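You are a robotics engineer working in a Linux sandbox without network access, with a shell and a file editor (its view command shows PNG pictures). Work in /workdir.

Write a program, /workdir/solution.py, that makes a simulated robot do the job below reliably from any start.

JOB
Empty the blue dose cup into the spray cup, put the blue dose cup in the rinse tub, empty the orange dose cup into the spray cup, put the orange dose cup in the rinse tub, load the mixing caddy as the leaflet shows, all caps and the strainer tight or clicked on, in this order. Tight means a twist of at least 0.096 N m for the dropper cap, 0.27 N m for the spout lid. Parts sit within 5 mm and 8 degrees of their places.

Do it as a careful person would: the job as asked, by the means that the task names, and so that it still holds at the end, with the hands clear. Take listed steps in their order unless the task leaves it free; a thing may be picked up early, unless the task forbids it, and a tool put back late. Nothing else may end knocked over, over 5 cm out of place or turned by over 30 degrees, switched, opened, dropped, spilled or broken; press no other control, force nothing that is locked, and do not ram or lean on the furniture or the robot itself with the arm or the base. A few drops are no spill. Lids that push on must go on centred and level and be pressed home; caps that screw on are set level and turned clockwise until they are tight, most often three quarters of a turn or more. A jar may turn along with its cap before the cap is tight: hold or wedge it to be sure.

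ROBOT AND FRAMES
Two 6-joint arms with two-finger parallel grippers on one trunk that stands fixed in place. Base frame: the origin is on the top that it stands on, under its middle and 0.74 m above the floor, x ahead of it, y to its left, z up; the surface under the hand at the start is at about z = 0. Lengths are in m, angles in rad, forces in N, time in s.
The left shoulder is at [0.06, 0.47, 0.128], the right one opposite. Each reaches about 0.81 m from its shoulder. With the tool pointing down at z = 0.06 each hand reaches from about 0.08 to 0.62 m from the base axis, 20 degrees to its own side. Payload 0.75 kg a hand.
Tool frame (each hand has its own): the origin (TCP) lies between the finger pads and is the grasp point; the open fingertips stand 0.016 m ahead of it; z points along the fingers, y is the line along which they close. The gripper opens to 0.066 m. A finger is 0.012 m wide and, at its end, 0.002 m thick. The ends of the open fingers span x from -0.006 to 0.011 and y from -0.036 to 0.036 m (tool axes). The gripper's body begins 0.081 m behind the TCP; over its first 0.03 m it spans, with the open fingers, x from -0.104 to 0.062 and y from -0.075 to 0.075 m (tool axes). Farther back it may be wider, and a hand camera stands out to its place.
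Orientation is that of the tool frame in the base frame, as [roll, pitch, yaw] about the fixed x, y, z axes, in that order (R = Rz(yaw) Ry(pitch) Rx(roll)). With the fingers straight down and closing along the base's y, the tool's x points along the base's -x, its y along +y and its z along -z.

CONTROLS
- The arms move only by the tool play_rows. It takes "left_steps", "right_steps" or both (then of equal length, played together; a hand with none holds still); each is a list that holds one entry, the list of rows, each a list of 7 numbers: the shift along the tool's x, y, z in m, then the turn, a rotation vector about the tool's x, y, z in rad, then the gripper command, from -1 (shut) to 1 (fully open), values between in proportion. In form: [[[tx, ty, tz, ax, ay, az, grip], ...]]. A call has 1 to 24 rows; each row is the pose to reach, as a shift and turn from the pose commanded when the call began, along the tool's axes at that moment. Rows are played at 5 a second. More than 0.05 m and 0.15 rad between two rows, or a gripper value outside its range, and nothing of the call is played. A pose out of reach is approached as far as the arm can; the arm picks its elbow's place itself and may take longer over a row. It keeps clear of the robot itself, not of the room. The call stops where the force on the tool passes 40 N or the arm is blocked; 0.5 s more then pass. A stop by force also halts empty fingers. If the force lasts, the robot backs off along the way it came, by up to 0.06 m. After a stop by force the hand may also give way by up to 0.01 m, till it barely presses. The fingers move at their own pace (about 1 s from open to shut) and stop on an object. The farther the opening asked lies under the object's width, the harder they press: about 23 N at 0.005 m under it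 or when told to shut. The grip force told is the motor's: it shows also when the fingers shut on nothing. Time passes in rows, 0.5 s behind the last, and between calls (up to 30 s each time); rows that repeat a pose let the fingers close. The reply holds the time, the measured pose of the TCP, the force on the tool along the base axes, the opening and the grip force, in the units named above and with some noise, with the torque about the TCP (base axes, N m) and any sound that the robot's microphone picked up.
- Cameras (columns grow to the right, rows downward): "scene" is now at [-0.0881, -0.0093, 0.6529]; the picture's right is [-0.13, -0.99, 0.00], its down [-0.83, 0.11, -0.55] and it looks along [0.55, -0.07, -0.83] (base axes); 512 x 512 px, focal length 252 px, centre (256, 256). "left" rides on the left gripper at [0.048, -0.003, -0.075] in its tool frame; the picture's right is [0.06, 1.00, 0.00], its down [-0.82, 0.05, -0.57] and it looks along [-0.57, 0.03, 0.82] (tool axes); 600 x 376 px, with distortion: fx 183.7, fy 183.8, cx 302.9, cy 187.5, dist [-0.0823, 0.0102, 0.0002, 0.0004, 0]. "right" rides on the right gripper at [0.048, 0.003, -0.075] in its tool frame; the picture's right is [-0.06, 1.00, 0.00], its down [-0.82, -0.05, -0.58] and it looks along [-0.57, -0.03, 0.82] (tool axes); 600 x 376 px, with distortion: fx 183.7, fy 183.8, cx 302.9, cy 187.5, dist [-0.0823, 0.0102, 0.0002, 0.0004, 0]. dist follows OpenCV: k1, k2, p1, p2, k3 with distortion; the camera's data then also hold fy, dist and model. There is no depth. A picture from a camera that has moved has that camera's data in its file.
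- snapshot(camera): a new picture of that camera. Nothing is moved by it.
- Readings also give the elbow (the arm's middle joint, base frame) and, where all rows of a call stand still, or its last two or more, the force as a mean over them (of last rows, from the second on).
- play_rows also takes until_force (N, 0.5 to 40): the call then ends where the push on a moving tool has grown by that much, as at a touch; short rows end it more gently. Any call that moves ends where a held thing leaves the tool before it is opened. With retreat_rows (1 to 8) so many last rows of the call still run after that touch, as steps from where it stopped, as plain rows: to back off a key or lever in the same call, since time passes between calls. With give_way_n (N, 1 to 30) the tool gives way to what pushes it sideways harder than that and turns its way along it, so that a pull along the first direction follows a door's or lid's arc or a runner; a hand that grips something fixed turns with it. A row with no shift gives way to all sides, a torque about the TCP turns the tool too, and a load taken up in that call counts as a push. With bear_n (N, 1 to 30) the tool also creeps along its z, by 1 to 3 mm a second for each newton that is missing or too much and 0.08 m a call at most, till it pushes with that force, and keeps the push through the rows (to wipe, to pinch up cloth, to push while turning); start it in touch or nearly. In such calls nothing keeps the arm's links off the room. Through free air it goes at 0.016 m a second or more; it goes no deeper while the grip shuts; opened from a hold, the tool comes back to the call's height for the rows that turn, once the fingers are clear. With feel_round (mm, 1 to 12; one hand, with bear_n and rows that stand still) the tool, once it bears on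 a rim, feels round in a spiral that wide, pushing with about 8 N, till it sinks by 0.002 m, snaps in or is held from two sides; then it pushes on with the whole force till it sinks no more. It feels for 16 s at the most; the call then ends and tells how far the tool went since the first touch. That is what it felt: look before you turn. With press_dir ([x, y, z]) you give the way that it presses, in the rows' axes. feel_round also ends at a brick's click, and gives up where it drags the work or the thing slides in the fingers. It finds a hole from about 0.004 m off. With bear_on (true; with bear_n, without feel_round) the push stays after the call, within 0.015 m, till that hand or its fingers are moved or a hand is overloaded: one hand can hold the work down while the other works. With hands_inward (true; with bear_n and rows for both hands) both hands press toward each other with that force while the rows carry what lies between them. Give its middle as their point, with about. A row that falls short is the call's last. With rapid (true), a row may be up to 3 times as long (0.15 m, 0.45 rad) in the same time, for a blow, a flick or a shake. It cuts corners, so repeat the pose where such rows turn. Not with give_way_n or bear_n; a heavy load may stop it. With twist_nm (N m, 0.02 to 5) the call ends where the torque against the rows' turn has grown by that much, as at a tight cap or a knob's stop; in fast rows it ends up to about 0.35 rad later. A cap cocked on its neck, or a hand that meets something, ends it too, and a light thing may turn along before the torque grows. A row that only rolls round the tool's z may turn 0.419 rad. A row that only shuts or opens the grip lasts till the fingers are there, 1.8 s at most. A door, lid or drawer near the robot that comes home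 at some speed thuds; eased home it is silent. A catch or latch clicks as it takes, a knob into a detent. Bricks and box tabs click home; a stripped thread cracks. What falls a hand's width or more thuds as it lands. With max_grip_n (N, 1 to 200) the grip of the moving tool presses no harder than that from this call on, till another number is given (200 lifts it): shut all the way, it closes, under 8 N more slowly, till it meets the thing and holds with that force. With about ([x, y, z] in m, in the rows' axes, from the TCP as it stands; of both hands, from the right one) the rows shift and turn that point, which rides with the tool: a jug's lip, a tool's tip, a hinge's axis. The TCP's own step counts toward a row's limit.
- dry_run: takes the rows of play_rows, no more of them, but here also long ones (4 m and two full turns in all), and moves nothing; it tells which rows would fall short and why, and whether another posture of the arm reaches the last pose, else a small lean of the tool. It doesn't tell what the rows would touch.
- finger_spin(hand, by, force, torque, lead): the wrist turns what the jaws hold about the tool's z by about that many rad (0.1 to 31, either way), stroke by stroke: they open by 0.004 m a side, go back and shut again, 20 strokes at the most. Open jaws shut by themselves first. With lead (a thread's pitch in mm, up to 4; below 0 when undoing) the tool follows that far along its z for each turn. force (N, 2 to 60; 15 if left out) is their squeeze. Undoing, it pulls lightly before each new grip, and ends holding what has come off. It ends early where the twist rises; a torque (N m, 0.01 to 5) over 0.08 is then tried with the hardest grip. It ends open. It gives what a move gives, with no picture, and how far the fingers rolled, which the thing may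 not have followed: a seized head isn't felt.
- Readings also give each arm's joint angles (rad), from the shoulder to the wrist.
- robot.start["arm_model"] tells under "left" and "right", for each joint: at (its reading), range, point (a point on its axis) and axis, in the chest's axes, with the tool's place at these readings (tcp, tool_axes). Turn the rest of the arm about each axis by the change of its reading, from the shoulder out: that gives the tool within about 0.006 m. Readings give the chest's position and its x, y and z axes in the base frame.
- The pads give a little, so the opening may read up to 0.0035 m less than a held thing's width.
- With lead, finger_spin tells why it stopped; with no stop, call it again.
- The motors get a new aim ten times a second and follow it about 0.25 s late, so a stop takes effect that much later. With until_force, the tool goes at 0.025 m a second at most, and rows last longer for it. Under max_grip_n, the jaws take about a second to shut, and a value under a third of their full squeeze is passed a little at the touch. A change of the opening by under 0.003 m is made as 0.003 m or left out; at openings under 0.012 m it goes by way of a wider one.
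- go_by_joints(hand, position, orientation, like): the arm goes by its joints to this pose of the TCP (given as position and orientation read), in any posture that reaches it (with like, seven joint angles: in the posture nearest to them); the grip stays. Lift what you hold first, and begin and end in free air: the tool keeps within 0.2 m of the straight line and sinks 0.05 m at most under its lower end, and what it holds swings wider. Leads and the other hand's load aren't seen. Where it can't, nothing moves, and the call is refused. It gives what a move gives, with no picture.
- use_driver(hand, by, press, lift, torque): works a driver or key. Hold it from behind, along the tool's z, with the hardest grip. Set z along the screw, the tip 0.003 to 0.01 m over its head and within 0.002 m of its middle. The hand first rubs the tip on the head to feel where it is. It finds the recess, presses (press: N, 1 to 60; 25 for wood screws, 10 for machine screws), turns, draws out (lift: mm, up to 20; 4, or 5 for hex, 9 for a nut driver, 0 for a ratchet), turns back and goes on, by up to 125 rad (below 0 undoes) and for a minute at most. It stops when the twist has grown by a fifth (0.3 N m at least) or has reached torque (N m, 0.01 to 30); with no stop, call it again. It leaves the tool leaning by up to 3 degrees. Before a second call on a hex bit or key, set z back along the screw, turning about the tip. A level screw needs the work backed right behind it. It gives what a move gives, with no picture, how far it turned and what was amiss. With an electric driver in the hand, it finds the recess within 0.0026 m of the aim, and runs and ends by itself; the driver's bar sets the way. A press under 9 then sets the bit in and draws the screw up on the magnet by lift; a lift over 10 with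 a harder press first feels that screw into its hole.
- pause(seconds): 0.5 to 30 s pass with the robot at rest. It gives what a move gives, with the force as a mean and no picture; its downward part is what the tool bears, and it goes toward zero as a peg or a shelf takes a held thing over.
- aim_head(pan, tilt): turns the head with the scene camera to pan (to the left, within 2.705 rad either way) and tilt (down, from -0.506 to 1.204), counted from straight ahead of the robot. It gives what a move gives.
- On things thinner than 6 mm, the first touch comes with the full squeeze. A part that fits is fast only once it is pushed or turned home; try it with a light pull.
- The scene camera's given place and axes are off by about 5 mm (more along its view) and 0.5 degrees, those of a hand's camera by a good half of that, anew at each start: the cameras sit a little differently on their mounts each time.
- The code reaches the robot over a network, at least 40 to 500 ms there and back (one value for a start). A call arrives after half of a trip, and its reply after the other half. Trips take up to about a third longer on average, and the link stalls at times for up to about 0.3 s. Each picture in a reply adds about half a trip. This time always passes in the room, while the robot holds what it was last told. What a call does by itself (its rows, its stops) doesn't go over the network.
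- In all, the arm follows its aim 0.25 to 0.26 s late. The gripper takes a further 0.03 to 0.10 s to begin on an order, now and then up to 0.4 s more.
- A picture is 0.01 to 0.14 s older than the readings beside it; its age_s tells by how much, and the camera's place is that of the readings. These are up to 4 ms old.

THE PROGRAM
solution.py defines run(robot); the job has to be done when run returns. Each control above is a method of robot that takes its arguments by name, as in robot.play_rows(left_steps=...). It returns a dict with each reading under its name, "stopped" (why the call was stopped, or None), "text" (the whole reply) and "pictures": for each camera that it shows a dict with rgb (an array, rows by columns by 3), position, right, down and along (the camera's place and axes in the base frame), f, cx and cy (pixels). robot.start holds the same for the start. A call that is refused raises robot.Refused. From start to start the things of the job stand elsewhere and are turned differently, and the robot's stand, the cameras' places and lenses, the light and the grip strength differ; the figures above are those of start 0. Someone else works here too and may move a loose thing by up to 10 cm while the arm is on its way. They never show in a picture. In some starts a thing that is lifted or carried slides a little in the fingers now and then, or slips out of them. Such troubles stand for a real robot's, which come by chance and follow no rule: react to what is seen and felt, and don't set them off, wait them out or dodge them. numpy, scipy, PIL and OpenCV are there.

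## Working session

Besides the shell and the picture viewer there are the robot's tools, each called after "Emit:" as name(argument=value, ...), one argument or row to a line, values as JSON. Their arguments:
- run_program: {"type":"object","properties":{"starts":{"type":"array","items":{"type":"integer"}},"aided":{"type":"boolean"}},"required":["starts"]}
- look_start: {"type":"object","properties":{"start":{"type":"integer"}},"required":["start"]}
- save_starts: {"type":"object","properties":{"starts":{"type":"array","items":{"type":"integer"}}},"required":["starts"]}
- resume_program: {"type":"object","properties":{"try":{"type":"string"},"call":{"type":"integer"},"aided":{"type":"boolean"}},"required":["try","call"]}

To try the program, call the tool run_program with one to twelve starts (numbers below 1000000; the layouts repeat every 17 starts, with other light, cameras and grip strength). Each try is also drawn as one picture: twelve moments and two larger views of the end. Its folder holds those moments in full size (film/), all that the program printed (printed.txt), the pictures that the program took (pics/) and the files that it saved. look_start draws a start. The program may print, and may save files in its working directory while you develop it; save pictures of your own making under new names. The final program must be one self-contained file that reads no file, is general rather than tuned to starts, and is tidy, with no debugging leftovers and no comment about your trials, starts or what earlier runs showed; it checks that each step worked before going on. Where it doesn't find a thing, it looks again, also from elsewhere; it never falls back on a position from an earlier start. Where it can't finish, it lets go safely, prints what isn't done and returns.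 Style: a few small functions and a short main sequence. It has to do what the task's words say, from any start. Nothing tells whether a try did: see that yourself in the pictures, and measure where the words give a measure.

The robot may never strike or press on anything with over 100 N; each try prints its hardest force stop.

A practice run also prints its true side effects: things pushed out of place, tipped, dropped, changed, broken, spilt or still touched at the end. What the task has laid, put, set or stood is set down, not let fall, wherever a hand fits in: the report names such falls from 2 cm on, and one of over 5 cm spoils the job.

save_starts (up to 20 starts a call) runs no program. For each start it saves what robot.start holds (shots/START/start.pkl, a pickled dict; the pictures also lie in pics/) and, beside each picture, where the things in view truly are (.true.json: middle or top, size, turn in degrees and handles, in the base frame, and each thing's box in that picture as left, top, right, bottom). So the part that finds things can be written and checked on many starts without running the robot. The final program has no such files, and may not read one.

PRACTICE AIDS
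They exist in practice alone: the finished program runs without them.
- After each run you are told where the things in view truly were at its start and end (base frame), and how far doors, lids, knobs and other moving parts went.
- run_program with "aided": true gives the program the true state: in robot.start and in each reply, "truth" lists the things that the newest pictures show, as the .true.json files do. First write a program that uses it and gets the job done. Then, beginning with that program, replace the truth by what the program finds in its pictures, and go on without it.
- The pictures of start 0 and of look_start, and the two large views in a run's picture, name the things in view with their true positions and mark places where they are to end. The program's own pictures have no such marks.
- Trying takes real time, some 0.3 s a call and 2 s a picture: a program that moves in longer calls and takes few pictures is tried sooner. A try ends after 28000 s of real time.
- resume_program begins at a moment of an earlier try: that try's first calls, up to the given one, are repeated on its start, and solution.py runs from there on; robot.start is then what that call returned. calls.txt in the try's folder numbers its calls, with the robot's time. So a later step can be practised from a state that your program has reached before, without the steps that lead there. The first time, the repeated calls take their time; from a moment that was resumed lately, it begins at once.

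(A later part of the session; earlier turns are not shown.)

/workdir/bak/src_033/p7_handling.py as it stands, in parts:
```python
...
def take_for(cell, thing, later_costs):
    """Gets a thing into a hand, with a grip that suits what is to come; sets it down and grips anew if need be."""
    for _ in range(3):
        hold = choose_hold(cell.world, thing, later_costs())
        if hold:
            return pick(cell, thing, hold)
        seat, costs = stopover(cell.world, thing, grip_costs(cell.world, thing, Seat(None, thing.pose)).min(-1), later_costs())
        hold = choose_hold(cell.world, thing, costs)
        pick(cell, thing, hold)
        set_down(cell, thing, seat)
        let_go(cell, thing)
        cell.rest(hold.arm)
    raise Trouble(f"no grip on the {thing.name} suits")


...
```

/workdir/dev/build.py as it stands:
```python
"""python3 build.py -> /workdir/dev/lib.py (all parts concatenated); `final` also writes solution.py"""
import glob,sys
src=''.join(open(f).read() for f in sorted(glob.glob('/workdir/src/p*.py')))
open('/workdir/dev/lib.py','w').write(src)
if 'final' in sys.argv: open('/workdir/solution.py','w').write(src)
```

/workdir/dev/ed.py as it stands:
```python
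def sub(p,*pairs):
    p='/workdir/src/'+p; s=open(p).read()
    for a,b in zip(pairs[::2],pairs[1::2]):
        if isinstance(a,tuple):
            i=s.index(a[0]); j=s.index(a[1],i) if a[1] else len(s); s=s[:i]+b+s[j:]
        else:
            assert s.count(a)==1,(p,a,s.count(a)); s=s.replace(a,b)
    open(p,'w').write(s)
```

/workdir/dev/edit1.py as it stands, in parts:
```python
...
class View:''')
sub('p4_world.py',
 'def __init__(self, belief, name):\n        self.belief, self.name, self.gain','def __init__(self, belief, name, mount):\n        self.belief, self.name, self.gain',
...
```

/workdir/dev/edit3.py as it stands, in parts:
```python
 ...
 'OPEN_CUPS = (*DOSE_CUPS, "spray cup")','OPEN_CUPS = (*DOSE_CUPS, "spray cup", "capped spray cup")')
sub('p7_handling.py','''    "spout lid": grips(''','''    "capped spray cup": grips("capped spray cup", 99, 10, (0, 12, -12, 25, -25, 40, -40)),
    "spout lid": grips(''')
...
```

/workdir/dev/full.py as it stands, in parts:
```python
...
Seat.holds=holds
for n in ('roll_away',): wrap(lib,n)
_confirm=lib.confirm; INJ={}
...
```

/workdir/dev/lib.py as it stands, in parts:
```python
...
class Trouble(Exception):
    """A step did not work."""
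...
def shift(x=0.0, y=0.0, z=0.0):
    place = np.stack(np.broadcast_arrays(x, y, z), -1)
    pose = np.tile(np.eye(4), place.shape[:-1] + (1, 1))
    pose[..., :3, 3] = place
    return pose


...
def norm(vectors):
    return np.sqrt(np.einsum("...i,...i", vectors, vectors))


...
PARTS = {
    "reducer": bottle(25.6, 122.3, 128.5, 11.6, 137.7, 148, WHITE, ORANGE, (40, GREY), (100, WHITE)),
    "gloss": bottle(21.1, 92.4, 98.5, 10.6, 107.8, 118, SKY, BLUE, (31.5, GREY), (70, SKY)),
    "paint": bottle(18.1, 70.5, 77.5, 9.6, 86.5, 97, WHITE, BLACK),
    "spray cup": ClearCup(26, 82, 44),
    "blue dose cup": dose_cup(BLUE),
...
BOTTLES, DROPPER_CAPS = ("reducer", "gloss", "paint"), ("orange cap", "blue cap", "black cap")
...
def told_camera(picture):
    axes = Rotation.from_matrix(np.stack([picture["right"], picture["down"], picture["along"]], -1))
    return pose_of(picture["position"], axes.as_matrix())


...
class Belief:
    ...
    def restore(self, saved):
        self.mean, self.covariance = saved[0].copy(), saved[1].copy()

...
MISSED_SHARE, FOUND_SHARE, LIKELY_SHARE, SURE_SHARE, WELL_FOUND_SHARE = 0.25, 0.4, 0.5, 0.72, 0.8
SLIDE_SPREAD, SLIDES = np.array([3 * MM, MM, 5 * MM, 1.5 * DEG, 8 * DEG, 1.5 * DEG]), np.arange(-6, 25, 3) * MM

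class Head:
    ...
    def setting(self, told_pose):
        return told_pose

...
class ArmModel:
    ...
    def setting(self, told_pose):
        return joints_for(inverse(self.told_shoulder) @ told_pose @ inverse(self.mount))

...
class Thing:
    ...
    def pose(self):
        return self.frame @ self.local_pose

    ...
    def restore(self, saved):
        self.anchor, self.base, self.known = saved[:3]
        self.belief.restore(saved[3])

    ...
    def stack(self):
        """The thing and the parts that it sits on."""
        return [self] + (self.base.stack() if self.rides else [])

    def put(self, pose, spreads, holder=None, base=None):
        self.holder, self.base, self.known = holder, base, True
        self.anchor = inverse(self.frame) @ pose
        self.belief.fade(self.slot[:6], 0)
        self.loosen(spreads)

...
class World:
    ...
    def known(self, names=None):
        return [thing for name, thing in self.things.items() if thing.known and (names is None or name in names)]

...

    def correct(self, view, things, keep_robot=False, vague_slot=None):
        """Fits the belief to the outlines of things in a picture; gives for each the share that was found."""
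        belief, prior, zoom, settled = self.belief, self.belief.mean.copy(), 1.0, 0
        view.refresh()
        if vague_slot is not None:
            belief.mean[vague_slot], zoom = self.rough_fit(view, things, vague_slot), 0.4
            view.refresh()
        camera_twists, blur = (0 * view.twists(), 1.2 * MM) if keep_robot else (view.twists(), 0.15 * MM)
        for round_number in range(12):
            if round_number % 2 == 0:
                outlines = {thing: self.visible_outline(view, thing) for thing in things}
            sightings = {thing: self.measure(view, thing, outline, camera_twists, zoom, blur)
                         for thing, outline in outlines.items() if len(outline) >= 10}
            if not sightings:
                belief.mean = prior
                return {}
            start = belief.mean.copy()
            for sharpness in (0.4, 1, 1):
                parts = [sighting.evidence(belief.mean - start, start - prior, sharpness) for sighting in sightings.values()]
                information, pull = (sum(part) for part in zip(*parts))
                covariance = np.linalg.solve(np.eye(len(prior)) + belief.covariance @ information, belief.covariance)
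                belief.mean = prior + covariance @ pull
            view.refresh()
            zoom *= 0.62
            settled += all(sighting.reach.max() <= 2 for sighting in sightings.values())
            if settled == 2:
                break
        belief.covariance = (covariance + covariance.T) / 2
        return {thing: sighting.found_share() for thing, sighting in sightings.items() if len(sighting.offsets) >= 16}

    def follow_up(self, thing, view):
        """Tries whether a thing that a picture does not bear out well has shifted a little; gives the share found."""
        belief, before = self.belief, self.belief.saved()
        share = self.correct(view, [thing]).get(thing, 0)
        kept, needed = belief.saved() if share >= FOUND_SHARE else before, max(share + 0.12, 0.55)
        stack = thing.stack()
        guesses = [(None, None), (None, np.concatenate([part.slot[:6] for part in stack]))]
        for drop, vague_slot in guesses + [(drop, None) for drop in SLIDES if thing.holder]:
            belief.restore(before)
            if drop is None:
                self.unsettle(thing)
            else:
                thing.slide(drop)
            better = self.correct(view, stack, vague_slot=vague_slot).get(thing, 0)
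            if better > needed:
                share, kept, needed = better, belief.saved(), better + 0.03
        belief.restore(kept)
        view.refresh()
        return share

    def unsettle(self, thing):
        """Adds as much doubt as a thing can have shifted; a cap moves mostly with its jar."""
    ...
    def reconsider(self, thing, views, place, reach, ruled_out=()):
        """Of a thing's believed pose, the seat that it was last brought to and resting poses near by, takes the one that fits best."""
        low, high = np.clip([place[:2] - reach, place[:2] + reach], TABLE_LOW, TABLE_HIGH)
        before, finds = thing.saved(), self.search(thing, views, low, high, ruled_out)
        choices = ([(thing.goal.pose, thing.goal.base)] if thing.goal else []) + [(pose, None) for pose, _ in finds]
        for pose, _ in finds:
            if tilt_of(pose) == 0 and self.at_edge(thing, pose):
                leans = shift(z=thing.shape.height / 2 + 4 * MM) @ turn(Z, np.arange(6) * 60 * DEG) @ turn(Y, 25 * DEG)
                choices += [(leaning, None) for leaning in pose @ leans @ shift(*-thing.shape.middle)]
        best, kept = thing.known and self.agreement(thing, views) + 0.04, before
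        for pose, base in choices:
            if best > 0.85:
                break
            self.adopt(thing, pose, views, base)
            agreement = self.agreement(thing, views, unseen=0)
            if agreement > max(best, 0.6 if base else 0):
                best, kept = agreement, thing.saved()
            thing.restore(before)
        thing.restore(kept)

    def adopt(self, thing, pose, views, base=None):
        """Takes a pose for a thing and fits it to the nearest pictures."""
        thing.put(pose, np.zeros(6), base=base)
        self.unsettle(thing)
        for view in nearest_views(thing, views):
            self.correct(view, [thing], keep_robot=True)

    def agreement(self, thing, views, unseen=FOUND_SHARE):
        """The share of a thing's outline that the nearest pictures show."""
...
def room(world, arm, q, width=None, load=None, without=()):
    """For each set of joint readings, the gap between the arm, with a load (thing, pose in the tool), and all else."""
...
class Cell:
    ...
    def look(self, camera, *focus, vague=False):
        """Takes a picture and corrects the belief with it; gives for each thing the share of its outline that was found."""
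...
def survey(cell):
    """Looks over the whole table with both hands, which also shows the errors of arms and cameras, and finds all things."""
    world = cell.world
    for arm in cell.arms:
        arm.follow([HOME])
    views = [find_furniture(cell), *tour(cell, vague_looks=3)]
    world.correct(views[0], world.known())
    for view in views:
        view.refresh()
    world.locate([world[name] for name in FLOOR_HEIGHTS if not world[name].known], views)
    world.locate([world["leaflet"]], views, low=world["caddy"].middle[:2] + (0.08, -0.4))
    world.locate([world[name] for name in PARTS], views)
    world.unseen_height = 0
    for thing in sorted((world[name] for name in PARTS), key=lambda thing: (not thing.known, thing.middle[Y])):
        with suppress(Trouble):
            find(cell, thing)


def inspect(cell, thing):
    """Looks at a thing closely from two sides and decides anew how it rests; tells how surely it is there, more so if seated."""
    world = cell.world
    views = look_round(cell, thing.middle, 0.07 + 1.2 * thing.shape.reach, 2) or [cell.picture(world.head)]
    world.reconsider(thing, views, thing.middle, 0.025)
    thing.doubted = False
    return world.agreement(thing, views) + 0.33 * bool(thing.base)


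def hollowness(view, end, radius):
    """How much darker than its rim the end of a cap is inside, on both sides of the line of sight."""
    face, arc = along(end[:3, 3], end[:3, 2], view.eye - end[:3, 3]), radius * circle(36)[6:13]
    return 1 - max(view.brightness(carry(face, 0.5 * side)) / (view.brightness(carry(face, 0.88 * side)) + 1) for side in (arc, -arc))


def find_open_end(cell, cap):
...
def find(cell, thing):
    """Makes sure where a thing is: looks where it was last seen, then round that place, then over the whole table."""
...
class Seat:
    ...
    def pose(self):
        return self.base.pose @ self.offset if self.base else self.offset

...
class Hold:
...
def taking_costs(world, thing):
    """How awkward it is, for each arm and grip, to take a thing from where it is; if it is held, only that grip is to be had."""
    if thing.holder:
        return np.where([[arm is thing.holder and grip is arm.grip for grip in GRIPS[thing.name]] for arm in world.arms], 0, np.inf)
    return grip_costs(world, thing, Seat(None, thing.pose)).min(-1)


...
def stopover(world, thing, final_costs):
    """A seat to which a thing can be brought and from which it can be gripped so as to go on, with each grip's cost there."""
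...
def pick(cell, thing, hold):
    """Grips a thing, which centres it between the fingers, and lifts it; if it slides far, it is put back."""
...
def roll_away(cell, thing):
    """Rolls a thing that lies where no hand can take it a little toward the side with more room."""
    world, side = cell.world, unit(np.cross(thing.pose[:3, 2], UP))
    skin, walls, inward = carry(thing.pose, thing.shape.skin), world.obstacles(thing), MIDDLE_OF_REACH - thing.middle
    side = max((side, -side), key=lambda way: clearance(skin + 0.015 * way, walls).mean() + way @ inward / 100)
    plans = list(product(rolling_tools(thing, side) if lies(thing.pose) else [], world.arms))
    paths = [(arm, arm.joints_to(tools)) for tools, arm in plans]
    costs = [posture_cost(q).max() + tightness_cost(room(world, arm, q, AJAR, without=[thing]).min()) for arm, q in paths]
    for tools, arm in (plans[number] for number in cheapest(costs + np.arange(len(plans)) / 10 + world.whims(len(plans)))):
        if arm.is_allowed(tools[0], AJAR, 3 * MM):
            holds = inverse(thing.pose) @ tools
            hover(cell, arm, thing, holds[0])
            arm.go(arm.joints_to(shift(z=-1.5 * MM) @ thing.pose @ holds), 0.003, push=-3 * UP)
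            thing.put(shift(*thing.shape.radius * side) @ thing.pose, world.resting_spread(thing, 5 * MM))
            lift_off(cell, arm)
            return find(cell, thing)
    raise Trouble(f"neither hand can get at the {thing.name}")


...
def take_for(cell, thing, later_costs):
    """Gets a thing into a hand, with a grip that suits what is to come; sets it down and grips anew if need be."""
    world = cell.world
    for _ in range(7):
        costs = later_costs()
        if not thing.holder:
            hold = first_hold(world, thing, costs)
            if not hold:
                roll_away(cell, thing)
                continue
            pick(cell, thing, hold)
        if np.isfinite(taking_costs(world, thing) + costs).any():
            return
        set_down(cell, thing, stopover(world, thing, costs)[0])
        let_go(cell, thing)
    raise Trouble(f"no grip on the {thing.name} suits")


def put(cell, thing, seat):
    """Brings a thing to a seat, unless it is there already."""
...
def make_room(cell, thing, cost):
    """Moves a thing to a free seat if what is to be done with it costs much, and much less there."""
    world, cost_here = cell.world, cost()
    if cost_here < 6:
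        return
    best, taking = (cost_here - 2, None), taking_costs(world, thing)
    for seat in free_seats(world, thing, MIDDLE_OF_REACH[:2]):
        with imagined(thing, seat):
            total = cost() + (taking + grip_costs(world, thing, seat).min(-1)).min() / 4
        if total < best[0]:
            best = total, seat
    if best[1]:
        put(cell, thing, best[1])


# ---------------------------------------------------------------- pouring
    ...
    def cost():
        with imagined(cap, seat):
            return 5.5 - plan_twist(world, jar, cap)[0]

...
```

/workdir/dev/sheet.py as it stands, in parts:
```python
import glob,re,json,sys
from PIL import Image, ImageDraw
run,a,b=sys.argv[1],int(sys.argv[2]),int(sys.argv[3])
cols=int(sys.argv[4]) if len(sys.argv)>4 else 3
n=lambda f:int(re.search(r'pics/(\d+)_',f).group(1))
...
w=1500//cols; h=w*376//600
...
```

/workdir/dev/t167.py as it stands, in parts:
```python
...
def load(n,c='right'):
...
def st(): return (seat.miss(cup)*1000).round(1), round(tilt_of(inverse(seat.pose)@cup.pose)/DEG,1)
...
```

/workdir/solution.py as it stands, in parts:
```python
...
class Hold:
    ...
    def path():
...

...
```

View /workdir/view/sheet.png

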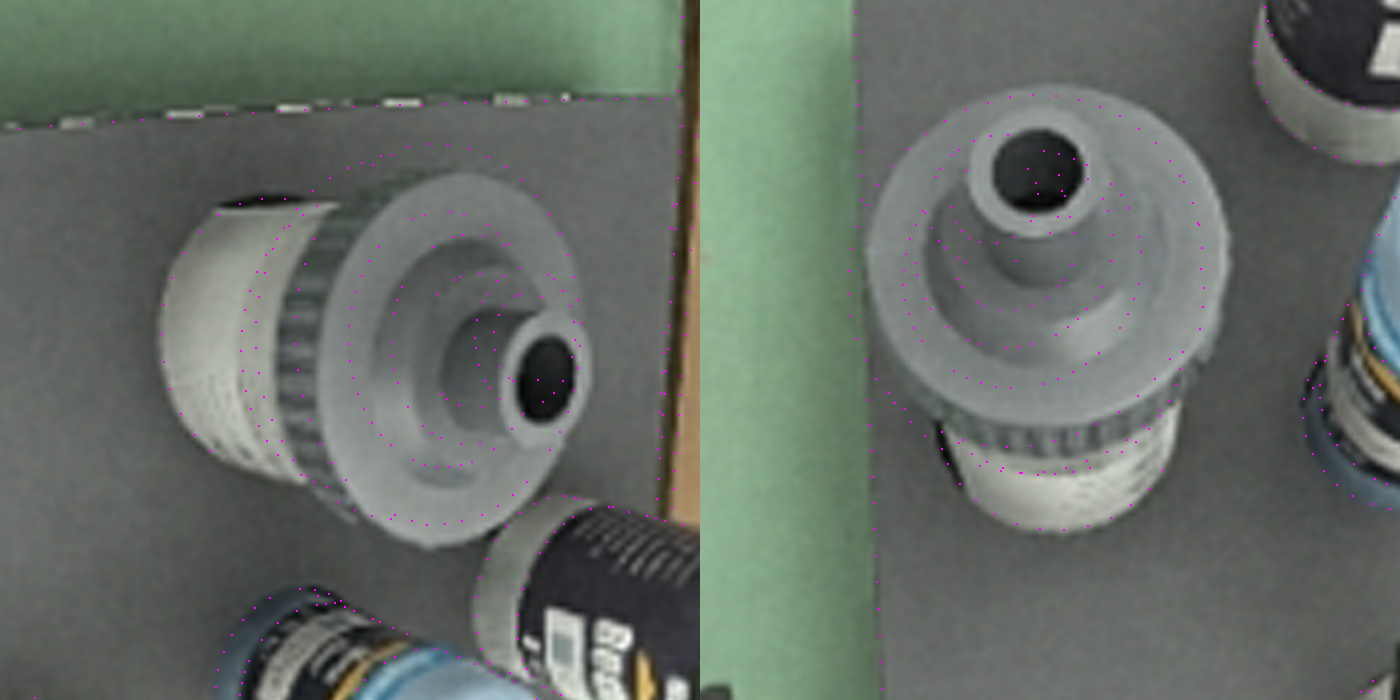

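```bash
cd /workdir/dev; export OMP_NUM_THREADS=1; python3 - <<'E'
from ed import sub
sub('p4_world.py',
'''    def correct(self, view, things, keep_robot=False, vague_slot=None):
        """Fits the belief to the outlines of things in a picture; gives for each the share that was found."""
        belief, prior, zoom, settled = self.belief, self.belief.mean.copy(), 1.0, 0
''','''    def correct(self, view, things, keep_robot=False, vague_slot=None, zoom=1.0):
        """Fits the belief to the outlines of things in a picture; gives for each the share that was found."""
        belief, prior, settled = self.belief, self.belief.mean.copy(), 0
''',
'''        guesses = [(None, None), (None, np.concatenate([part.slot[:6] for part in stack]))]
        for drop, vague_slot in guesses + [(drop, None) for drop in SLIDES if thing.holder]:
''','''        searches = {}, {"vague_slot": np.concatenate([part.slot[:6] for part in stack])}, {"zoom": NARROW}
        for drop, search in [(None, search) for search in searches] + [(drop, {}) for drop in SLIDES if thing.holder]:
''',
'''self.correct(view, stack, vague_slot=vague_slot).get(thing, 0)''','''self.correct(view, stack, **search).get(thing, 0)''',
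'''        choices = ([(thing.goal.pose, thing.goal.base)] if thing.goal else []) + [(pose, None) for pose, _ in finds]
''','''        choices = [(thing.goal.pose, thing.goal.base, zoom) for zoom in (1, NARROW) if thing.goal] + [(pose, None, 1) for pose, _ in finds]
''',
'''[(leaning, None) for leaning in''','''[(leaning, None, 1) for leaning in''',
'''        for pose, base in choices:''','''        for pose, base, zoom in choices:''',
'''            self.adopt(thing, pose, views, base)
''','''            self.adopt(thing, pose, views, base, zoom)
''',
'''    def adopt(self, thing, pose, views, base=None):''','''    def adopt(self, thing, pose, views, base=None, zoom=1):''',
'''            self.correct(view, [thing], keep_robot=True)

''','''            self.correct(view, [thing], keep_robot=True, zoom=zoom)

''',
'''SLIDE_SPREAD, SLIDES =''','''NARROW = 0.15  # the zoom of a search that stays near the believed outline, where colours cannot mislead it
SLIDE_SPREAD, SLIDES =''')
E
python3 build.py; cat >> t167.py <<'E'
for z in .1,.15,.25,.4:
    cup.restore(b); w.adopt(cup,seat.pose,views,seat.base,z); print('zoom',z,w.agreement(cup,views),st())
cup.restore(b); w.reconsider(cup,views,cup.middle,.025); print('reconsidered',w.agreement(cup,views),st())
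for r.n in 1023,1026,1028,1031,1033,1041,1043:
    arm.q=arm.setting(told_camera(load(r.n))); arm.width=.034; s=cell.look(arm,cup); print(r.n,round(s[cup],2),st())
    w.unsettle(cup); s=cell.look(arm,cup); print('   unsettled',round(s[cup],2),st())
E
python3 t167.py | tail -20
cat > t160.py <<'E'
import pickle,time
from dv import *
from lib import *
from itertools import combinations
cell,n=pickle.load(open('/workdir/view/ck167/ck_7.pkl','rb')); w=cell.world
cap=w['orange cap']; t=time.time()
print(cap.pose[:3,3], taking_costs(w,cap).min(), time.time()-t)
for k in 1,2,3:
  for c in combinations(BOTTLES,k):
    for n in c: w[n].known=False
    print(c,taking_costs(w,cap).min(1))
    for n in c: w[n].known=True
for n in BOTTLES+('caddy',): w[n].known=False
print('nothing',taking_costs(w,cap).min(1))
E
python3 t160.py
```

```text
adopted 0.4661512538408167 (array([ 5.6,  2.5, -0.4]), np.float64(6.7))
zoom 0.1 0.8710263835263836 (array([ 1.2, -0.3,  0.1]), np.float64(0.3))
zoom 0.15 0.8627736753465475 (array([ 1.2, -0.3,  0.1]), np.float64(0.3))
zoom 0.25 0.8729632561514612 (array([ 1.2, -0.3,  0.1]), np.float64(0.3))
zoom 0.4 0.8902550091074681 (array([ 1.3, -0.2,  0.1]), np.float64(0.3))
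reconsidered 0.8795481807277089 (array([ 1.3, -0.4,  0.2]), np.float64(0.3))
1023 0.93 (array([ 1.4, -0.5,  0.3]), np.float64(0.3))
   unsettled 0.94 (array([ 1.5, -0.5,  0.3]), np.float64(0.3))
1026 0.91 (array([ 1.4, -0.1,  0.4]), np.float64(0.2))
   unsettled 0.93 (array([ 1.5, -0.4,  0.6]), np.float64(0.3))
1028 0.92 (array([ 1.6, -0.6,  0.6]), np.float64(0.5))
   unsettled 0.89 (array([ 2.3, -0.7,  0.6]), np.float64(0.8))
1031 0.92 (array([ 2. , -0.4,  0.2]), np.float64(0.6))
   unsettled 0.93 (array([ 1.5, -0.4, -0. ]), np.float64(0.3))
1033 0.88 (array([ 1.6, -0.1,  0. ]), np.float64(0.3))
   unsettled 0.88 (array([ 1.6, -0. ,  0.1]), np.float64(0.3))
1041 0.93 (array([ 1.5, -0.3,  0.3]), np.float64(0.3))
   unsettled 0.95 (array([ 1. , -0.6,  0.6]), np.float64(0.3))
1043 0.89 (array([ 1.1, -0.5,  0.6]), np.float64(0.3))
   unsettled 0.87 (array([ 1.3, -0.3,  0.4]), np.float64(0.3))
[0.4722 0.0582 0.0001] inf 0.24875879287719727
('reducer',) [0.7597    inf]
('gloss',) [1.2549    inf]
('paint',) [inf inf]
('reducer', 'gloss') [0.7053    inf]
('reducer', 'paint') [0.7597    inf]
('gloss', 'paint') [1.2549    inf]
('reducer', 'gloss', 'paint') [0.7053    inf]
nothing [0.6384 1.5741]
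```

```bash
cd /workdir/dev; export OMP_NUM_THREADS=1; cat > t160b.py <<'E'
import pickle,time
from dv import *
from lib import *
cell,n=pickle.load(open('/workdir/view/ck167/ck_7.pkl','rb')); w=cell.world
cap=w['orange cap']; c=w['caddy'].pose[:3,3]
def ok(gone):
    for n in gone: w[n].known=False
    r=np.isfinite(taking_costs(w,cap).min())
    for n in gone: w[n].known=True
    return r
w['caddy'].anchor=shift(-.02,-.022)@w['caddy'].anchor
for x in .435,.45,.47,.49,.52:
    row=''
    for y in np.arange(-.12,.121,.03):
        cap.put(shift(x,y,0),np.zeros(6))
        row+='.' if ok([]) else '1' if any(ok([n]) for n in BOTTLES) else '3' if ok(BOTTLES) else 'X'
    print(x,row,flush=True)
E
time python3 t160b.py
```

```text
0.435 ....3111.
0.45 .....1...
0.47 .........
0.49 .........
0.52 XXXXXXXXX
real	0m18.354s
user	0m18.171s
sys	0m0.156s
```

```bash
cd /workdir/dev; export OMP_NUM_THREADS=1; python3 - <<'E'
from ed import sub
sub('p7_handling.py',
'''    """Rolls a thing that lies where no hand can take it a little toward the side with more room."""''',
'''    """Rolls a thing that lies where no hand can take it a little toward the side with more room; false if it cannot."""''',
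'''            return find(cell, thing)
    raise Trouble(f"neither hand can get at the {thing.name}")
''','''            find(cell, thing)
            return True
    return False


def clear_way(cell, thing, later_costs):
    """Moves aside a neighbour that keeps the hands from a thing, and back to its seat once the thing is out; false if none does."""
    world = cell.world
    others = [other for other in world.known(PARTS) if other not in thing.stack() and not other.rides]
    for other in sorted(others, key=lambda other: norm(other.middle - thing.middle))[:4]:
        seat = other.base and other.goal
        if make_room(cell, other, lambda: taking_costs(world, thing).min()):
            if seat:
                put(cell, thing, stopover(world, thing, later_costs)[0])
                put(cell, other, seat)
            return True
    return False
''',
'''            if not hold:
                roll_away(cell, thing)
                continue
            pick(cell, thing, hold)
''','''            if hold:
                pick(cell, thing, hold)
            elif roll_away(cell, thing) or clear_way(cell, thing, costs):
                continue
            else:
                raise Trouble(f"neither hand can get at the {thing.name}")
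''',
'''    """Moves a thing to a free seat if what is to be done with it costs much, and much less there."""
    world, cost_here = cell.world, cost()
    if cost_here < 6:
        return
''','''    """Moves a thing to a free seat if what is to be done costs much, and much less with the thing there; tells whether it did."""
    world, cost_here = cell.world, cost()
    if cost_here < 6:
        return False
''',
'''        put(cell, thing, best[1])
''','''        put(cell, thing, best[1])
    return bool(best[1])
''')
E
sed -i "s/for n in ('roll_away',): wrap(lib,n)/for n in ('roll_away','clear_way'): wrap(lib,n)/" full.py; sed -n 40,53p tr.py; python3 build.py; python3 lint.py; awk 'length>140' lib.py | head; cp stub.py ../solution.py; cat stub.py
```

```text
def wrap(owner,name,result=False):
    f=getattr(owner,name)
    @functools.wraps(f)
    def g(*a,**k):
        note(name,*[short(x) for x in a],*[f'{p}={short(x)}' for p,x in k.items()]); G['depth']+=1
        try: r=f(*a,**k)
        except Trouble as e:
            if not getattr(e,'told',0): note('TROUBLE',e); e.told=1
            raise
        finally: G['depth']-=1
        if result: note(' ->',short(r))
        return r
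    setattr(owner,name,g)
    if owner is lib: globals()[name]=g
unused arg facing eye
long correct 28
1034 139 choices = [(thing.goal.pose, thing.goal.base, zoom) for zoom in (1, NARROW) if thing.goal] + [(pose, None, 1) for pose, _ in finds]
import sys
sys.path.insert(0,'/workdir/dev')
from full import run
```

Emit:
run_program(
  starts=[160,167],
)

```text
start 160: the program ran to its end; ended at 2493 s after 1018 calls; force stops 0; side effects: none; picture: runs/061_start160/film.png
truly, at the start (base frame, m): blue dose cup middle [0.383, 0.274, 0.03], turned -16.0 degrees; spray cup middle [0.287, 0.316, 0.049], turned -54.0 degrees; rinse tub inside top [0.309, 0.422, 0.004], turned -86.0 degrees; orange dose cup middle [0.078, 0.328, 0.022], turned -22.0 degrees; mixing caddy middle [0.336, 0.0, 0.016], turned -90.0 degrees; reducer dropper middle [0.465, -0.134, 0.074], turned 28.0 degrees; gloss dropper middle [0.333, -0.278, 0.067], turned -90.0 degrees; paint dropper middle [0.283, -0.38, 0.049], turned 37.0 degrees; dropper cap middle [0.472, 0.059, 0.01], turned 53.0 degrees; dropper cap middle [0.245, -0.195, 0.018], turned 90.0 degrees; dropper cap middle [0.164, -0.152, 0.01], turned 158.0 degrees; spout lid middle [0.049, 0.167, 0.017], turned 6.0 degrees; paint strainer middle [0.483, 0.243, 0.007], turned -94.0 degrees; dust cap middle [0.19, 0.097, 0.014], turned 159.0 degrees; polishing cloth middle [0.338, -0.524, 0.017], its own corners [[0.346, -0.533, 0.001], [0.391, -0.439, 0.001], [0.364, -0.452, 0.034], [0.264, -0.656, 0.001]], 26% lying open; rinse tub middle [0.309, 0.422, 0.011], turned -86.0 degrees
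truly, at the end (base frame, m): blue dose cup middle [0.344, 0.425, 0.026], turned -32.0 degrees; spray cup middle [0.297, -0.001, 0.049], turned -82.0 degrees; rinse tub inside top [0.309, 0.422, 0.004], turned -86.0 degrees; orange dose cup middle [0.274, 0.42, 0.026], turned 64.0 degrees; mixing caddy middle [0.336, 0.0, 0.016], turned -90.0 degrees; reducer dropper middle [0.375, 0.08, 0.082], turned 49.0 degrees; gloss dropper middle [0.373, -0.005, 0.067], turned -74.0 degrees; paint dropper middle [0.374, -0.081, 0.057], turned 70.0 degrees; dropper cap middle [0.375, 0.08, 0.15], turned -136.0 degrees; dropper cap middle [0.373, -0.005, 0.12], turned -119.0 degrees; dropper cap middle [0.374, -0.081, 0.099], turned -36.0 degrees; spout lid middle [0.297, -0.001, 0.097], turned 46.0 degrees; dust cap middle [0.297, -0.001, 0.114], turned 175.0 degrees; polishing cloth middle [0.338, -0.524, 0.017], its own corners [[0.346, -0.533, 0.001], [0.391, -0.439, 0.001], [0.364, -0.452, 0.034], [0.264, -0.656, 0.001]], 26% lying open; rinse tub middle [0.309, 0.422, 0.011], turned -86.0 degrees; cup board middle [0.336, 0.25, 0.004], turned -90.0 degrees
DONE 24
real 1750 cpu 223 calls 1004

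start 167: the program ran to its end; ended at 2678 s after 1132 calls; force stops 0; side effects: none; picture: runs/061_start167/film.png
truly, at the start (base frame, m): blue dose cup middle [0.067, 0.088, 0.022], turned -71.0 degrees; spray cup middle [0.283, 0.134, 0.049], turned 77.0 degrees; rinse tub inside top [0.301, 0.335, 0.004], turned -79.0 degrees; orange dose cup middle [0.405, 0.12, 0.03], turned -112.0 degrees; mixing caddy middle [0.336, -0.1, 0.016], turned -90.0 degrees; reducer dropper middle [0.466, -0.168, 0.074], turned -2.0 degrees; gloss dropper middle [0.333, -0.378, 0.067], turned -90.0 degrees; paint dropper middle [0.371, -0.465, 0.049], turned 8.0 degrees; dropper cap middle [0.378, -0.264, 0.018], turned 116.0 degrees; dropper cap middle [0.245, -0.295, 0.018], turned 90.0 degrees; dropper cap middle [0.525, -0.337, 0.01], turned -4.0 degrees; spout lid middle [0.561, 0.208, 0.017], turned 1.0 degrees; paint strainer middle [0.338, 0.118, 0.015], turned 146.0 degrees; dust cap middle [0.402, 0.184, 0.022], turned 149.0 degrees; cup board middle [0.336, 0.15, 0.004], turned -90.0 degrees; polishing cloth middle [0.338, -0.624, 0.017], its own corners [[0.346, -0.633, 0.001], [0.391, -0.539, 0.001], [0.364, -0.552, 0.034], [0.264, -0.756, 0.001]], 26% lying open
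truly, at the end (base frame, m): blue dose cup middle [0.336, 0.343, 0.026], turned -66.0 degrees; spray cup middle [0.297, -0.1, 0.049], turned 30.0 degrees; rinse tub inside top [0.302, 0.335, 0.004], turned -79.0 degrees; orange dose cup middle [0.268, 0.328, 0.026], turned 143.0 degrees; mixing caddy middle [0.336, -0.1, 0.016], turned -90.0 degrees; reducer dropper middle [0.374, -0.021, 0.082], turned 17.0 degrees; gloss dropper middle [0.375, -0.106, 0.067], turned -60.0 degrees; paint dropper middle [0.375, -0.179, 0.057], turned 46.0 degrees; dropper cap middle [0.374, -0.021, 0.15], turned -32.0 degrees; dropper cap middle [0.375, -0.106, 0.12], turned -73.0 degrees; dropper cap middle [0.375, -0.179, 0.099], turned -140.0 degrees; spout lid middle [0.297, -0.1, 0.097], turned -35.0 degrees; dust cap middle [0.297, -0.1, 0.114], turned -141.0 degrees; rinse tub middle [0.302, 0.335, 0.011], turned -79.0 degrees; polishing cloth middle [0.338, -0.624, 0.017], its own corners [[0.346, -0.633, 0.001], [0.391, -0.539, 0.001], [0.364, -0.552, 0.034], [0.264, -0.756, 0.001]], 26% lying open; bottle board middle [0.336, -0.34, 0.004], turned -90.0 degrees
DONE 24
real 1860 cpu 293 calls 1120
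```

```bash
cd /workdir/dev; export OMP_NUM_THREADS=1; python3 - <<'E'
from ed import sub
sub('p4_world.py','''        choices = [(thing.goal.pose, thing.goal.base, zoom) for zoom in (1, NARROW) if thing.goal] + [(pose, None, 1) for pose, _ in finds]
''','''        choices = [(thing.goal.pose, thing.goal.base, zoom) for zoom in (1, NARROW) if thing.goal]
        choices += [(pose, None, 1) for pose, _ in finds]
''')
E
python3 build.py final; python3 lint.py; md5sum ../solution.py; cd ..; for r in 061_start160 061_start167; do echo $r; grep -E "TROUBLE|clear_way|roll_away|GIVING|reconsidered" runs/$r/out.txt | cut -c1-160 | tail -12; done
echo; grep -E "PIC|STEP" view/pr_059_start160/out.txt | grep -B3 -A3 "STEP 7"; grep -E "caddy:" view/pr_059_start160/out.txt | head -12 | cut -c1-170
python3 - <<'E'
import glob,os
d='/workdir/runs/059_start160'
files=sorted((os.path.basename(f) for f in glob.glob(d+'/pics/*.png') if not os.path.basename(f).startswith('000_')),key=lambda f:int(f.split('_')[0]))
L=[l.split() for l in open(d+'/calls.txt') if l.strip() and l.split()[0].isdigit()]
i=0
for l in L:
    p=''
    if l[3]=='snapshot': p=files[i]; i+=1
    if 245<int(l[0])<272: print(*l,p)
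E
```

```text
unused arg facing eye
long correct 28
43ecaeb4f463462aa80751eaf5f7b97b  ../solution.py
061_start160
[ 100]     reconsidered spout lid [0.048 0.171 0.   ] 0 -> [-0.006  0.112  0.   ] 0
[ 116]       reconsidered spray cup [0.288 0.318 0.009] 0 -> [0.288 0.318 0.009] 0
061_start167
[  85]     reconsidered black cap [ 0.374 -0.182  0.032] 0 -> [ 0.372 -0.178  0.032] 0
[  89]     reconsidered black cap [ 0.371 -0.178  0.032] 0 -> [ 0.364 -0.116  0.045] 97
[  93]     reconsidered black cap [ 0.365 -0.118  0.047] 100 -> [ 0.368 -0.028  0.032] 0
[ 140]     reconsidered black cap [ 0.358 -0.117  0.047] 101 -> [ 0.531 -0.333 -0.   ] 0
[ 472]     TROUBLE the blue cap is not where it was
[ 494]   reconsidered blue cap [ 0.249 -0.291  0.008] 1 -> [ 0.329 -0.296  0.008] 0
[ 979]     reconsidered capped spray cup [ 0.297 -0.096  0.009] 5 -> [ 0.301 -0.094  0.008] 0
[1114]     reconsidered blue dose cup [0.34  0.351 0.004] 0 -> [0.341 0.35  0.003] 1

[ 227]   PIC 283_right.png
[ 231]   PIC 288_left.png
[ 239]   PIC 301_right.png
[ 243] STEP 7 screw the orange cap on the reducer real 69
[ 244]     PIC 307_left.png
[ 246]     PIC 309_left.png
[ 249]     PIC 312_left.png
[   7]     look left dtool [-2.2  0.6  0.4] caddy:100(2.1,0.2) cup_boa:83(1.8,0.8) bot_boa:87(3.6,0.5) rin_tub:94(1.8,0.5)
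[  27]     look right dtool [ 3.8  4.8 -8.2] caddy:100(1.9,0.2) cup_boa:85(1.2,0.2) bot_boa:100(2.6,0.3) rin_tub:73(1.2,0.2)
[  79]       look left dtool [-0.5  2.5  0.2] caddy:65(29.6,0.8)
[ 103] FOUND caddy:[0.355 0.022 0.016],0 cup_boa:[0.337 0.25  0.004],0 bot_boa:[ 0.333 -0.242  0.004],0 rin_tub:[0.309 0.427 0.011],0 leafl:[ 0.634 -0.031  0.133],0 reduc
[ 178]   look right dtool [-5.2 -1.   3.5] caddy:99 rin_tub:44 reduc:74
[ 202]   look right dtool [ 0.1 -0.6  3. ] caddy:97 gloss:90
[ 228]   look right dtool [-0.8 -1.2  2.6] caddy:94 paint:85
246 675.3 s play_rows 
247 676.9 s play_rows 
248 678.7 s play_rows 
249 680.3 s play_rows 
250 682.0 s play_rows 
251 683.6 s play_rows 
252 685.5 s play_rows 
253 687.5 s play_rows 
254 689.6 s play_rows 
255 691.3 s play_rows 
256 693.2 s play_rows 
257 695.6 s play_rows 
258 696.0 s snapshot 301_right.png
259 701.7 s play_rows 
260 707.9 s play_rows 
261 709.8 s play_rows 
262 722.0 s play_rows 
263 722.4 s snapshot 307_left.png
264 727.9 s play_rows 
265 728.2 s snapshot 309_left.png
266 733.1 s play_rows 
267 743.6 s play_rows 
268 744.0 s snapshot 312_left.png
269 749.1 s play_rows 
270 749.5 s snapshot 315_left.png
271 754.2 s play_rows 
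```

```bash
cd /workdir; export OMP_NUM_THREADS=1; grep -v QGAP view/pr_059_start160/out.txt | sed -n '/^\[  7[0-9]\]/p;/^\[  8[0-3]\]/p' | cut -c1-170; python3 dev/sheet.py 059_start160 76 88 3; cp view/ck167/ck_7.pkl view/ck160_7.pkl; echo '{"keep_views":0,"ck":"/workdir/view/ck160_7.pkl","until":9}' > dev/cfg.json; cp solution.py bak/solution_062.py; cp dev/stub.py solution.py
```

```text
[  70]       look right dtool [ 0.9 -2.2  1.3] 
[  70]      -> 0.8776
[  70]     INSPECTED reducer 0.88 agree 0.88 rate 0.51  
[  70]   find  orange cap
[  70]     inspect  orange cap
[  72]       PIC 096_left.png
[  73]       look left dtool [1.2 2.7 1.6] 
[  74]       PIC 098_left.png
[  75]       look left dtool [1.5 0.6 2.1] 
[  75]      -> 0.9359
[  75]     INSPECTED orange cap 0.94 agree 0.94 rate 0.90  
[  75]     find_open_end  orange cap
[  76]       PIC 101_left.png
[  77]       look left dtool [0.4 1.4 0.7] ora_cap:94
[  77]       hollowness -0.02
[  77]   find  dust cap
[  77]     inspect  dust cap
[  78]       PIC 103_left.png
[  79]       look left dtool [-0.5  2.5  0.2] caddy:65(29.6,0.8)
[  80]       PIC 105_left.png
[  81]       look left dtool [-1.  -0.1 -1.6] bot_boa:56(2.1,1.5)
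[  81]      -> 0.9482
[  81]     INSPECTED dust cap 0.95 agree 0.95 rate 0.95  
[  81]     find_open_end  dust cap
[  82]       PIC 108_left.png
[  83]       look left dtool [-0.8 -0.2 -0. ] dus_cap:97
[  83]       hollowness -0.06
[  83]   find  spout lid
[  83]     inspect  spout lid
6
```

View /workdir/view/sheet.png

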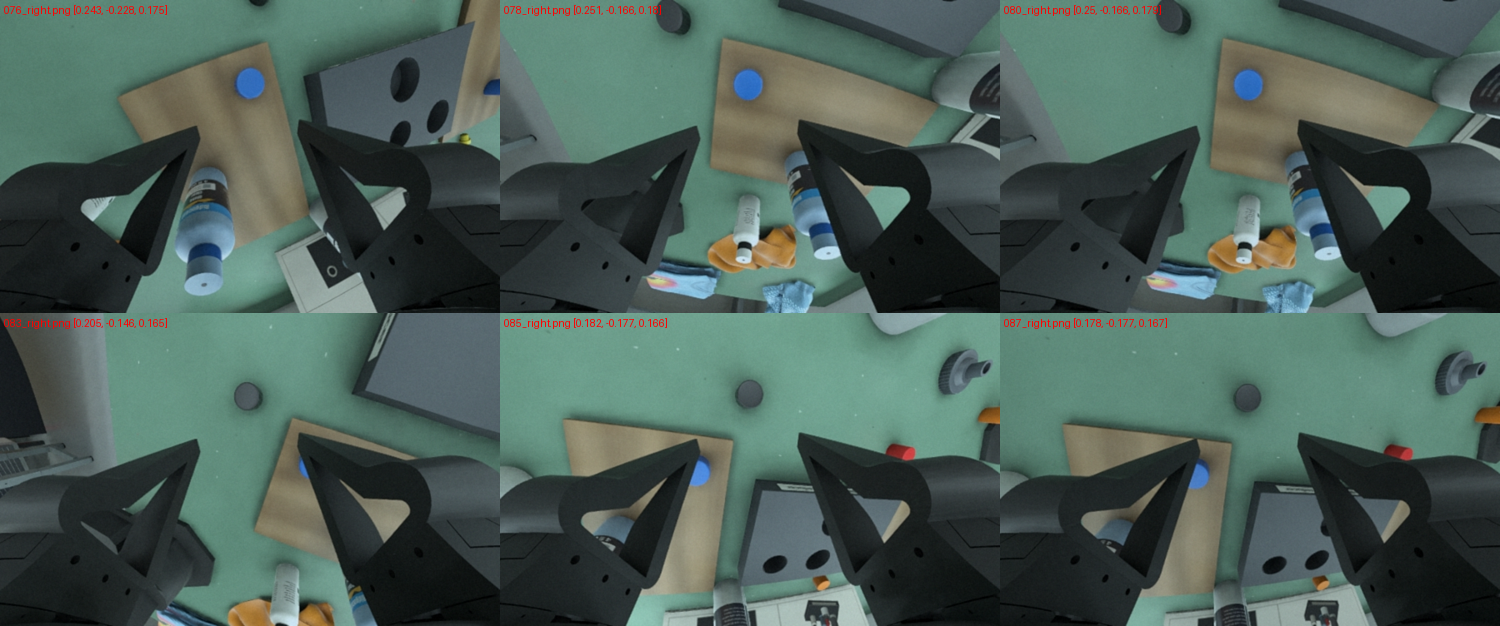

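Emit:
resume_program(
  try="059_start160",
  call=261,
)

```text
start 160: the program ran to its end; ended at 1189 s after 183 calls; force stops 0; side effects: none; picture: runs/062_start160/film.png
truly, at the start (base frame, m): blue dose cup middle [0.383, 0.274, 0.03], turned -16.0 degrees; spray cup middle [0.287, 0.316, 0.049], turned -54.0 degrees; rinse tub inside top [0.309, 0.422, 0.004], turned -86.0 degrees; orange dose cup middle [0.078, 0.328, 0.022], turned -22.0 degrees; mixing caddy middle [0.336, 0.0, 0.016], turned -90.0 degrees; reducer dropper middle [0.465, -0.134, 0.074], turned 28.0 degrees; gloss dropper middle [0.333, -0.278, 0.067], turned -90.0 degrees; paint dropper middle [0.283, -0.38, 0.049], turned 37.0 degrees; dropper cap middle [0.472, 0.059, 0.01], turned 53.0 degrees; dropper cap middle [0.245, -0.195, 0.018], turned 90.0 degrees; dropper cap middle [0.164, -0.152, 0.01], turned 158.0 degrees; spout lid middle [0.049, 0.167, 0.017], turned 6.0 degrees; paint strainer middle [0.483, 0.243, 0.007], turned -94.0 degrees; dust cap middle [0.19, 0.097, 0.014], turned 159.0 degrees; polishing cloth middle [0.338, -0.524, 0.017], its own corners [[0.346, -0.533, 0.001], [0.391, -0.439, 0.001], [0.364, -0.452, 0.034], [0.264, -0.656, 0.001]], 26% lying open; rinse tub middle [0.309, 0.422, 0.011], turned -86.0 degrees
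truly, at the end (base frame, m): blue dose cup middle [0.345, 0.425, 0.026], turned -26.0 degrees; spray cup middle [0.287, 0.316, 0.049], turned -54.0 degrees; rinse tub inside top [0.309, 0.422, 0.004], turned -86.0 degrees; orange dose cup middle [0.274, 0.419, 0.026], turned 62.0 degrees; mixing caddy middle [0.344, 0.02, 0.016], turned -92.0 degrees; reducer dropper middle [0.386, 0.099, 0.082], turned 98.0 degrees; gloss dropper middle [0.383, 0.013, 0.067], turned -73.0 degrees; paint dropper middle [0.38, -0.06, 0.057], turned 58.0 degrees; dropper cap middle [0.386, 0.099, 0.15], turned -121.0 degrees; dropper cap middle [0.245, -0.195, 0.018], turned 90.0 degrees; dropper cap middle [0.164, -0.152, 0.01], turned 158.0 degrees; spout lid middle [0.049, 0.167, 0.017], turned 6.0 degrees; paint strainer middle [0.483, 0.243, 0.007], turned -94.0 degrees; dust cap middle [0.19, 0.097, 0.014], turned 159.0 degrees; polishing cloth middle [0.338, -0.524, 0.017], its own corners [[0.346, -0.533, 0.001], [0.391, -0.439, 0.001], [0.364, -0.452, 0.034], [0.264, -0.656, 0.001]], 26% lying open; rinse tub middle [0.309, 0.422, 0.011], turned -86.0 degrees
DONE 9
real 275 cpu 61 calls 426
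```

```bash
cd /workdir; export OMP_NUM_THREADS=1; cp bak/solution_062.py solution.py; echo '{"keep_views":0}' > dev/cfg.json; python3 dev/sheet.py 059_start160 96 108 3; grep -v -E "settle|fingers" runs/062_start160/out.txt | cut -c1-170 | head -90
```

```text
6
[ 243] CHECKPOINT 7 call 243
[ 243] STEP 7 screw the orange cap on the reducer real 274
[ 243] make_room  reducer function
[ 243]   plan_twist (3.854,hold(right,grip(w51,l-80),1),hold(left,grip(w29,l10),11))
[ 243] stopover  orange cap ..
[ 243]   TROUBLE neither hand can take the orange cap anywhere
[ 243] roll_away  orange cap
[ 243] clear_way  orange cap ..
[ 243]   make_room  gloss function
[ 243]     pick  gloss hold(left,grip(w21,l-15),1)
[ 243]       approach  gloss hold(left,grip(w21,l-15),1)
[ 245]         look left dtool [0.2 0.8 0.3] gloss:84
[ 248]         look left dtool [-0.1  1.2  0.7] gloss:81
[ 252]       look left dtool [0.  0.9 0.3] gloss:89(1.1,0.4)
[ 252]     set_down  gloss seat(None,[0.21 0.   0.  ])
[ 254]       look left dtool [-0.1  1.7 -0.1] caddy:98(12.4,1.8) gloss:85(6.9,3.7)
[ 254]       lower gloss seat(None,[0.21 0.   0.  ])
[ 256]        -> True
[ 256]     let_go  gloss None
[ 260]       look left dtool [0.1 1.2 0. ] gloss:81(1.4,0.3)
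[ 261]     HOLDS gloss True [1.1 0.1 0.1] lean 0.1 
[ 261]   stopover  orange cap ..
[ 261]    -> (seat(None,[0.17 0.16 0.  ]),..)
[ 261]   pick  orange cap hold(left,grip(w29,l-0),1)
[ 261]     approach  orange cap hold(left,grip(w29,l-0),1)
[ 263]       look left dtool [-1.8  0.5  0.2] ora_cap:89
[ 265]       look left dtool [-0.3  0.7  0.4] ora_cap:88
[ 270]     look left dtool [-0.6  0.7 -1.6] ora_cap:85
[ 270]   set_down  orange cap seat(None,[0.17 0.16 0.  ])
[ 274]     look left dtool [ 1.5  0.8 -0.1] ora_cap:92
[ 274]     lower orange cap seat(None,[0.17 0.16 0.  ])
[ 276]      -> True
[ 276]   let_go  orange cap None
[ 280]     look left dtool [-0.4  0.8  0.1] ora_cap:94(1.4,0.7)
[ 281]   HOLDS orange cap True [ 1.3 -0.3  1.1] lean 0.8 
[ 281]   pick  gloss hold(left,grip(w21,l-15),1)
[ 281]     approach  gloss hold(left,grip(w21,l-15),1)
[ 283]       look left dtool [-0.9  1.4  0.1] gloss:86
[ 285]       look left dtool [-0.2  1.2  0.2] gloss:86
[ 289]     look left dtool [-0.1  1.2  0.3] gloss:87(1.7,0.7)
[ 289]   set_down  gloss seat(caddy,[0.381 0.013 0.008])
[ 291]     look left dtool [-0.2  0.7  0.6] caddy:96 gloss:87
[ 294]     look right dtool [ 0.4 -0.4  0. ] gloss:80
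[ 294]     lower gloss seat(caddy,[0.381 0.013 0.008])
[ 303]      -> True
[ 303]   let_go  gloss caddy
[ 307]     look left dtool [0.  0.7 0.5] gloss:85
[ 309]   HOLDS gloss True [ 0.7 -0.5  0.6] lean 0.1 
[ 309] pick  orange cap hold(left,grip(w29,l-0),1)
[ 309]   approach  orange cap hold(left,grip(w29,l-0),1)
[ 311]     look left dtool [ 0.4  1.1 -0.2] ora_cap:96
[ 313]     look left dtool [-0.   1.   0.1] ora_cap:95
[ 317]   look left dtool [-0.3  1.2  0.1] ora_cap:90
[ 317] set_down  orange cap seat(reducer,[0.385 0.099 0.146])
[ 319]   look left dtool [-1.1  0.7 -0.4] reduc:86 gloss:44 ora_cap:86
[ 323]   look right dtool [ 0.1 -1.   0.4] rin_tub:91(1.1,0.3) ora_cap:89
[ 323]   lower orange cap seat(reducer,[0.385 0.099 0.146])
[ 327]    -> True
[ 327] let_go  orange cap reducer
[ 331]   look left dtool [-0.2  0.7 -0.2] reduc:83(1.3,0.1) ora_cap:86
[ 333] HOLDS orange cap True [-0.   0.  -0.2] lean 0.4 
[ 333] screw_on  reducer orange cap
[ 333]   plan_twist (3.868,hold(right,grip(w51,l-80),1),hold(left,grip(w29,l10),11))
[ 333]   approach  reducer hold(right,grip(w51,l-80),1)
[ 336]     look right dtool [ 0.6 -0.2 -0.2] cup_boa:25 reduc:80
[ 338]     look right dtool [ 0.5 -0.2 -0.1] reduc:74
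[ 341]   approach  orange cap hold(left,grip(w29,l10),1)
[ 343]     look left dtool [ 0.  -0.3 -0.4] reduc:100(1.7,0.8) ora_cap:75
[ 346]     look left dtool [ 0.5 -0.3  0.3] ora_cap:72
[ 351]   look left dtool [0.1 0.3 0.3] ora_cap:83
[ 357]   look left dtool [-0.9  0.6  0. ] caddy:43 reduc:84(2.9,1.3) ora_cap:78
[ 357]   stroke 10 grip(w29,l10) resisted False cap [387.2  98.7 155.4] tilt 0.6 None None
[ 359]   look left dtool [ 0.6  0.3 -0.2] ora_cap:78
[ 365]   look left dtool [-1.1  0.5 -0.1] ora_cap:78
[ 365]   stroke 10 grip(w29,l10) resisted False cap [387.7  98.4 154.5] tilt 0.4 None None
[ 367]   look left dtool [ 0.4  0.2 -0.4] ora_cap:83
[ 373]   look left dtool [-0.7  0.1  0.3] caddy:49 ora_cap:81
[ 373]   stroke 10 grip(w29,l10) resisted False cap [387.8  98.3 153.5] tilt 0.3 None None
[ 375]   look left dtool [0.6 0.2 0. ] ora_cap:86
[ 381]   look left dtool [-0.5  0.3  0.2] caddy:48 ora_cap:84
[ 381]   stroke 10 grip(w29,l10) resisted False cap [388.   98.3 152.8] tilt 0.5 None None
[ 383]   look left dtool [ 0.5  0.1 -0.2] ora_cap:81
[ 389]   look left dtool [-0.7  0.4  0.1] caddy:39 ora_cap:84
[ 389]   stroke 10 grip(w29,l10) resisted False cap [388.4  98.4 152.1] tilt 0.3 None None
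[ 391]   look left dtool [ 0.8  0.1 -0.2] ora_cap:83
[ 394]   STOPPED stopped in row 8 (left hand): the torque grew by the amount asked; the commanded pose is now the measured one
[ 394]   TEXT stopped in row 8 (left hand): the torque grew by the amount asked; the commanded pose is now the measured one
[ 398]   look left dtool [ 0.4 -0.6  0.5] reduc:81(2.0,1.1) ora_cap:83
[ 398]   stroke 10 grip(w29,l10) resisted True cap [388.9  97.2 151.7] tilt 1.4 None None
[ 400]   look left dtool [ 0.5 -0.2  0. ] ora_cap:86
```

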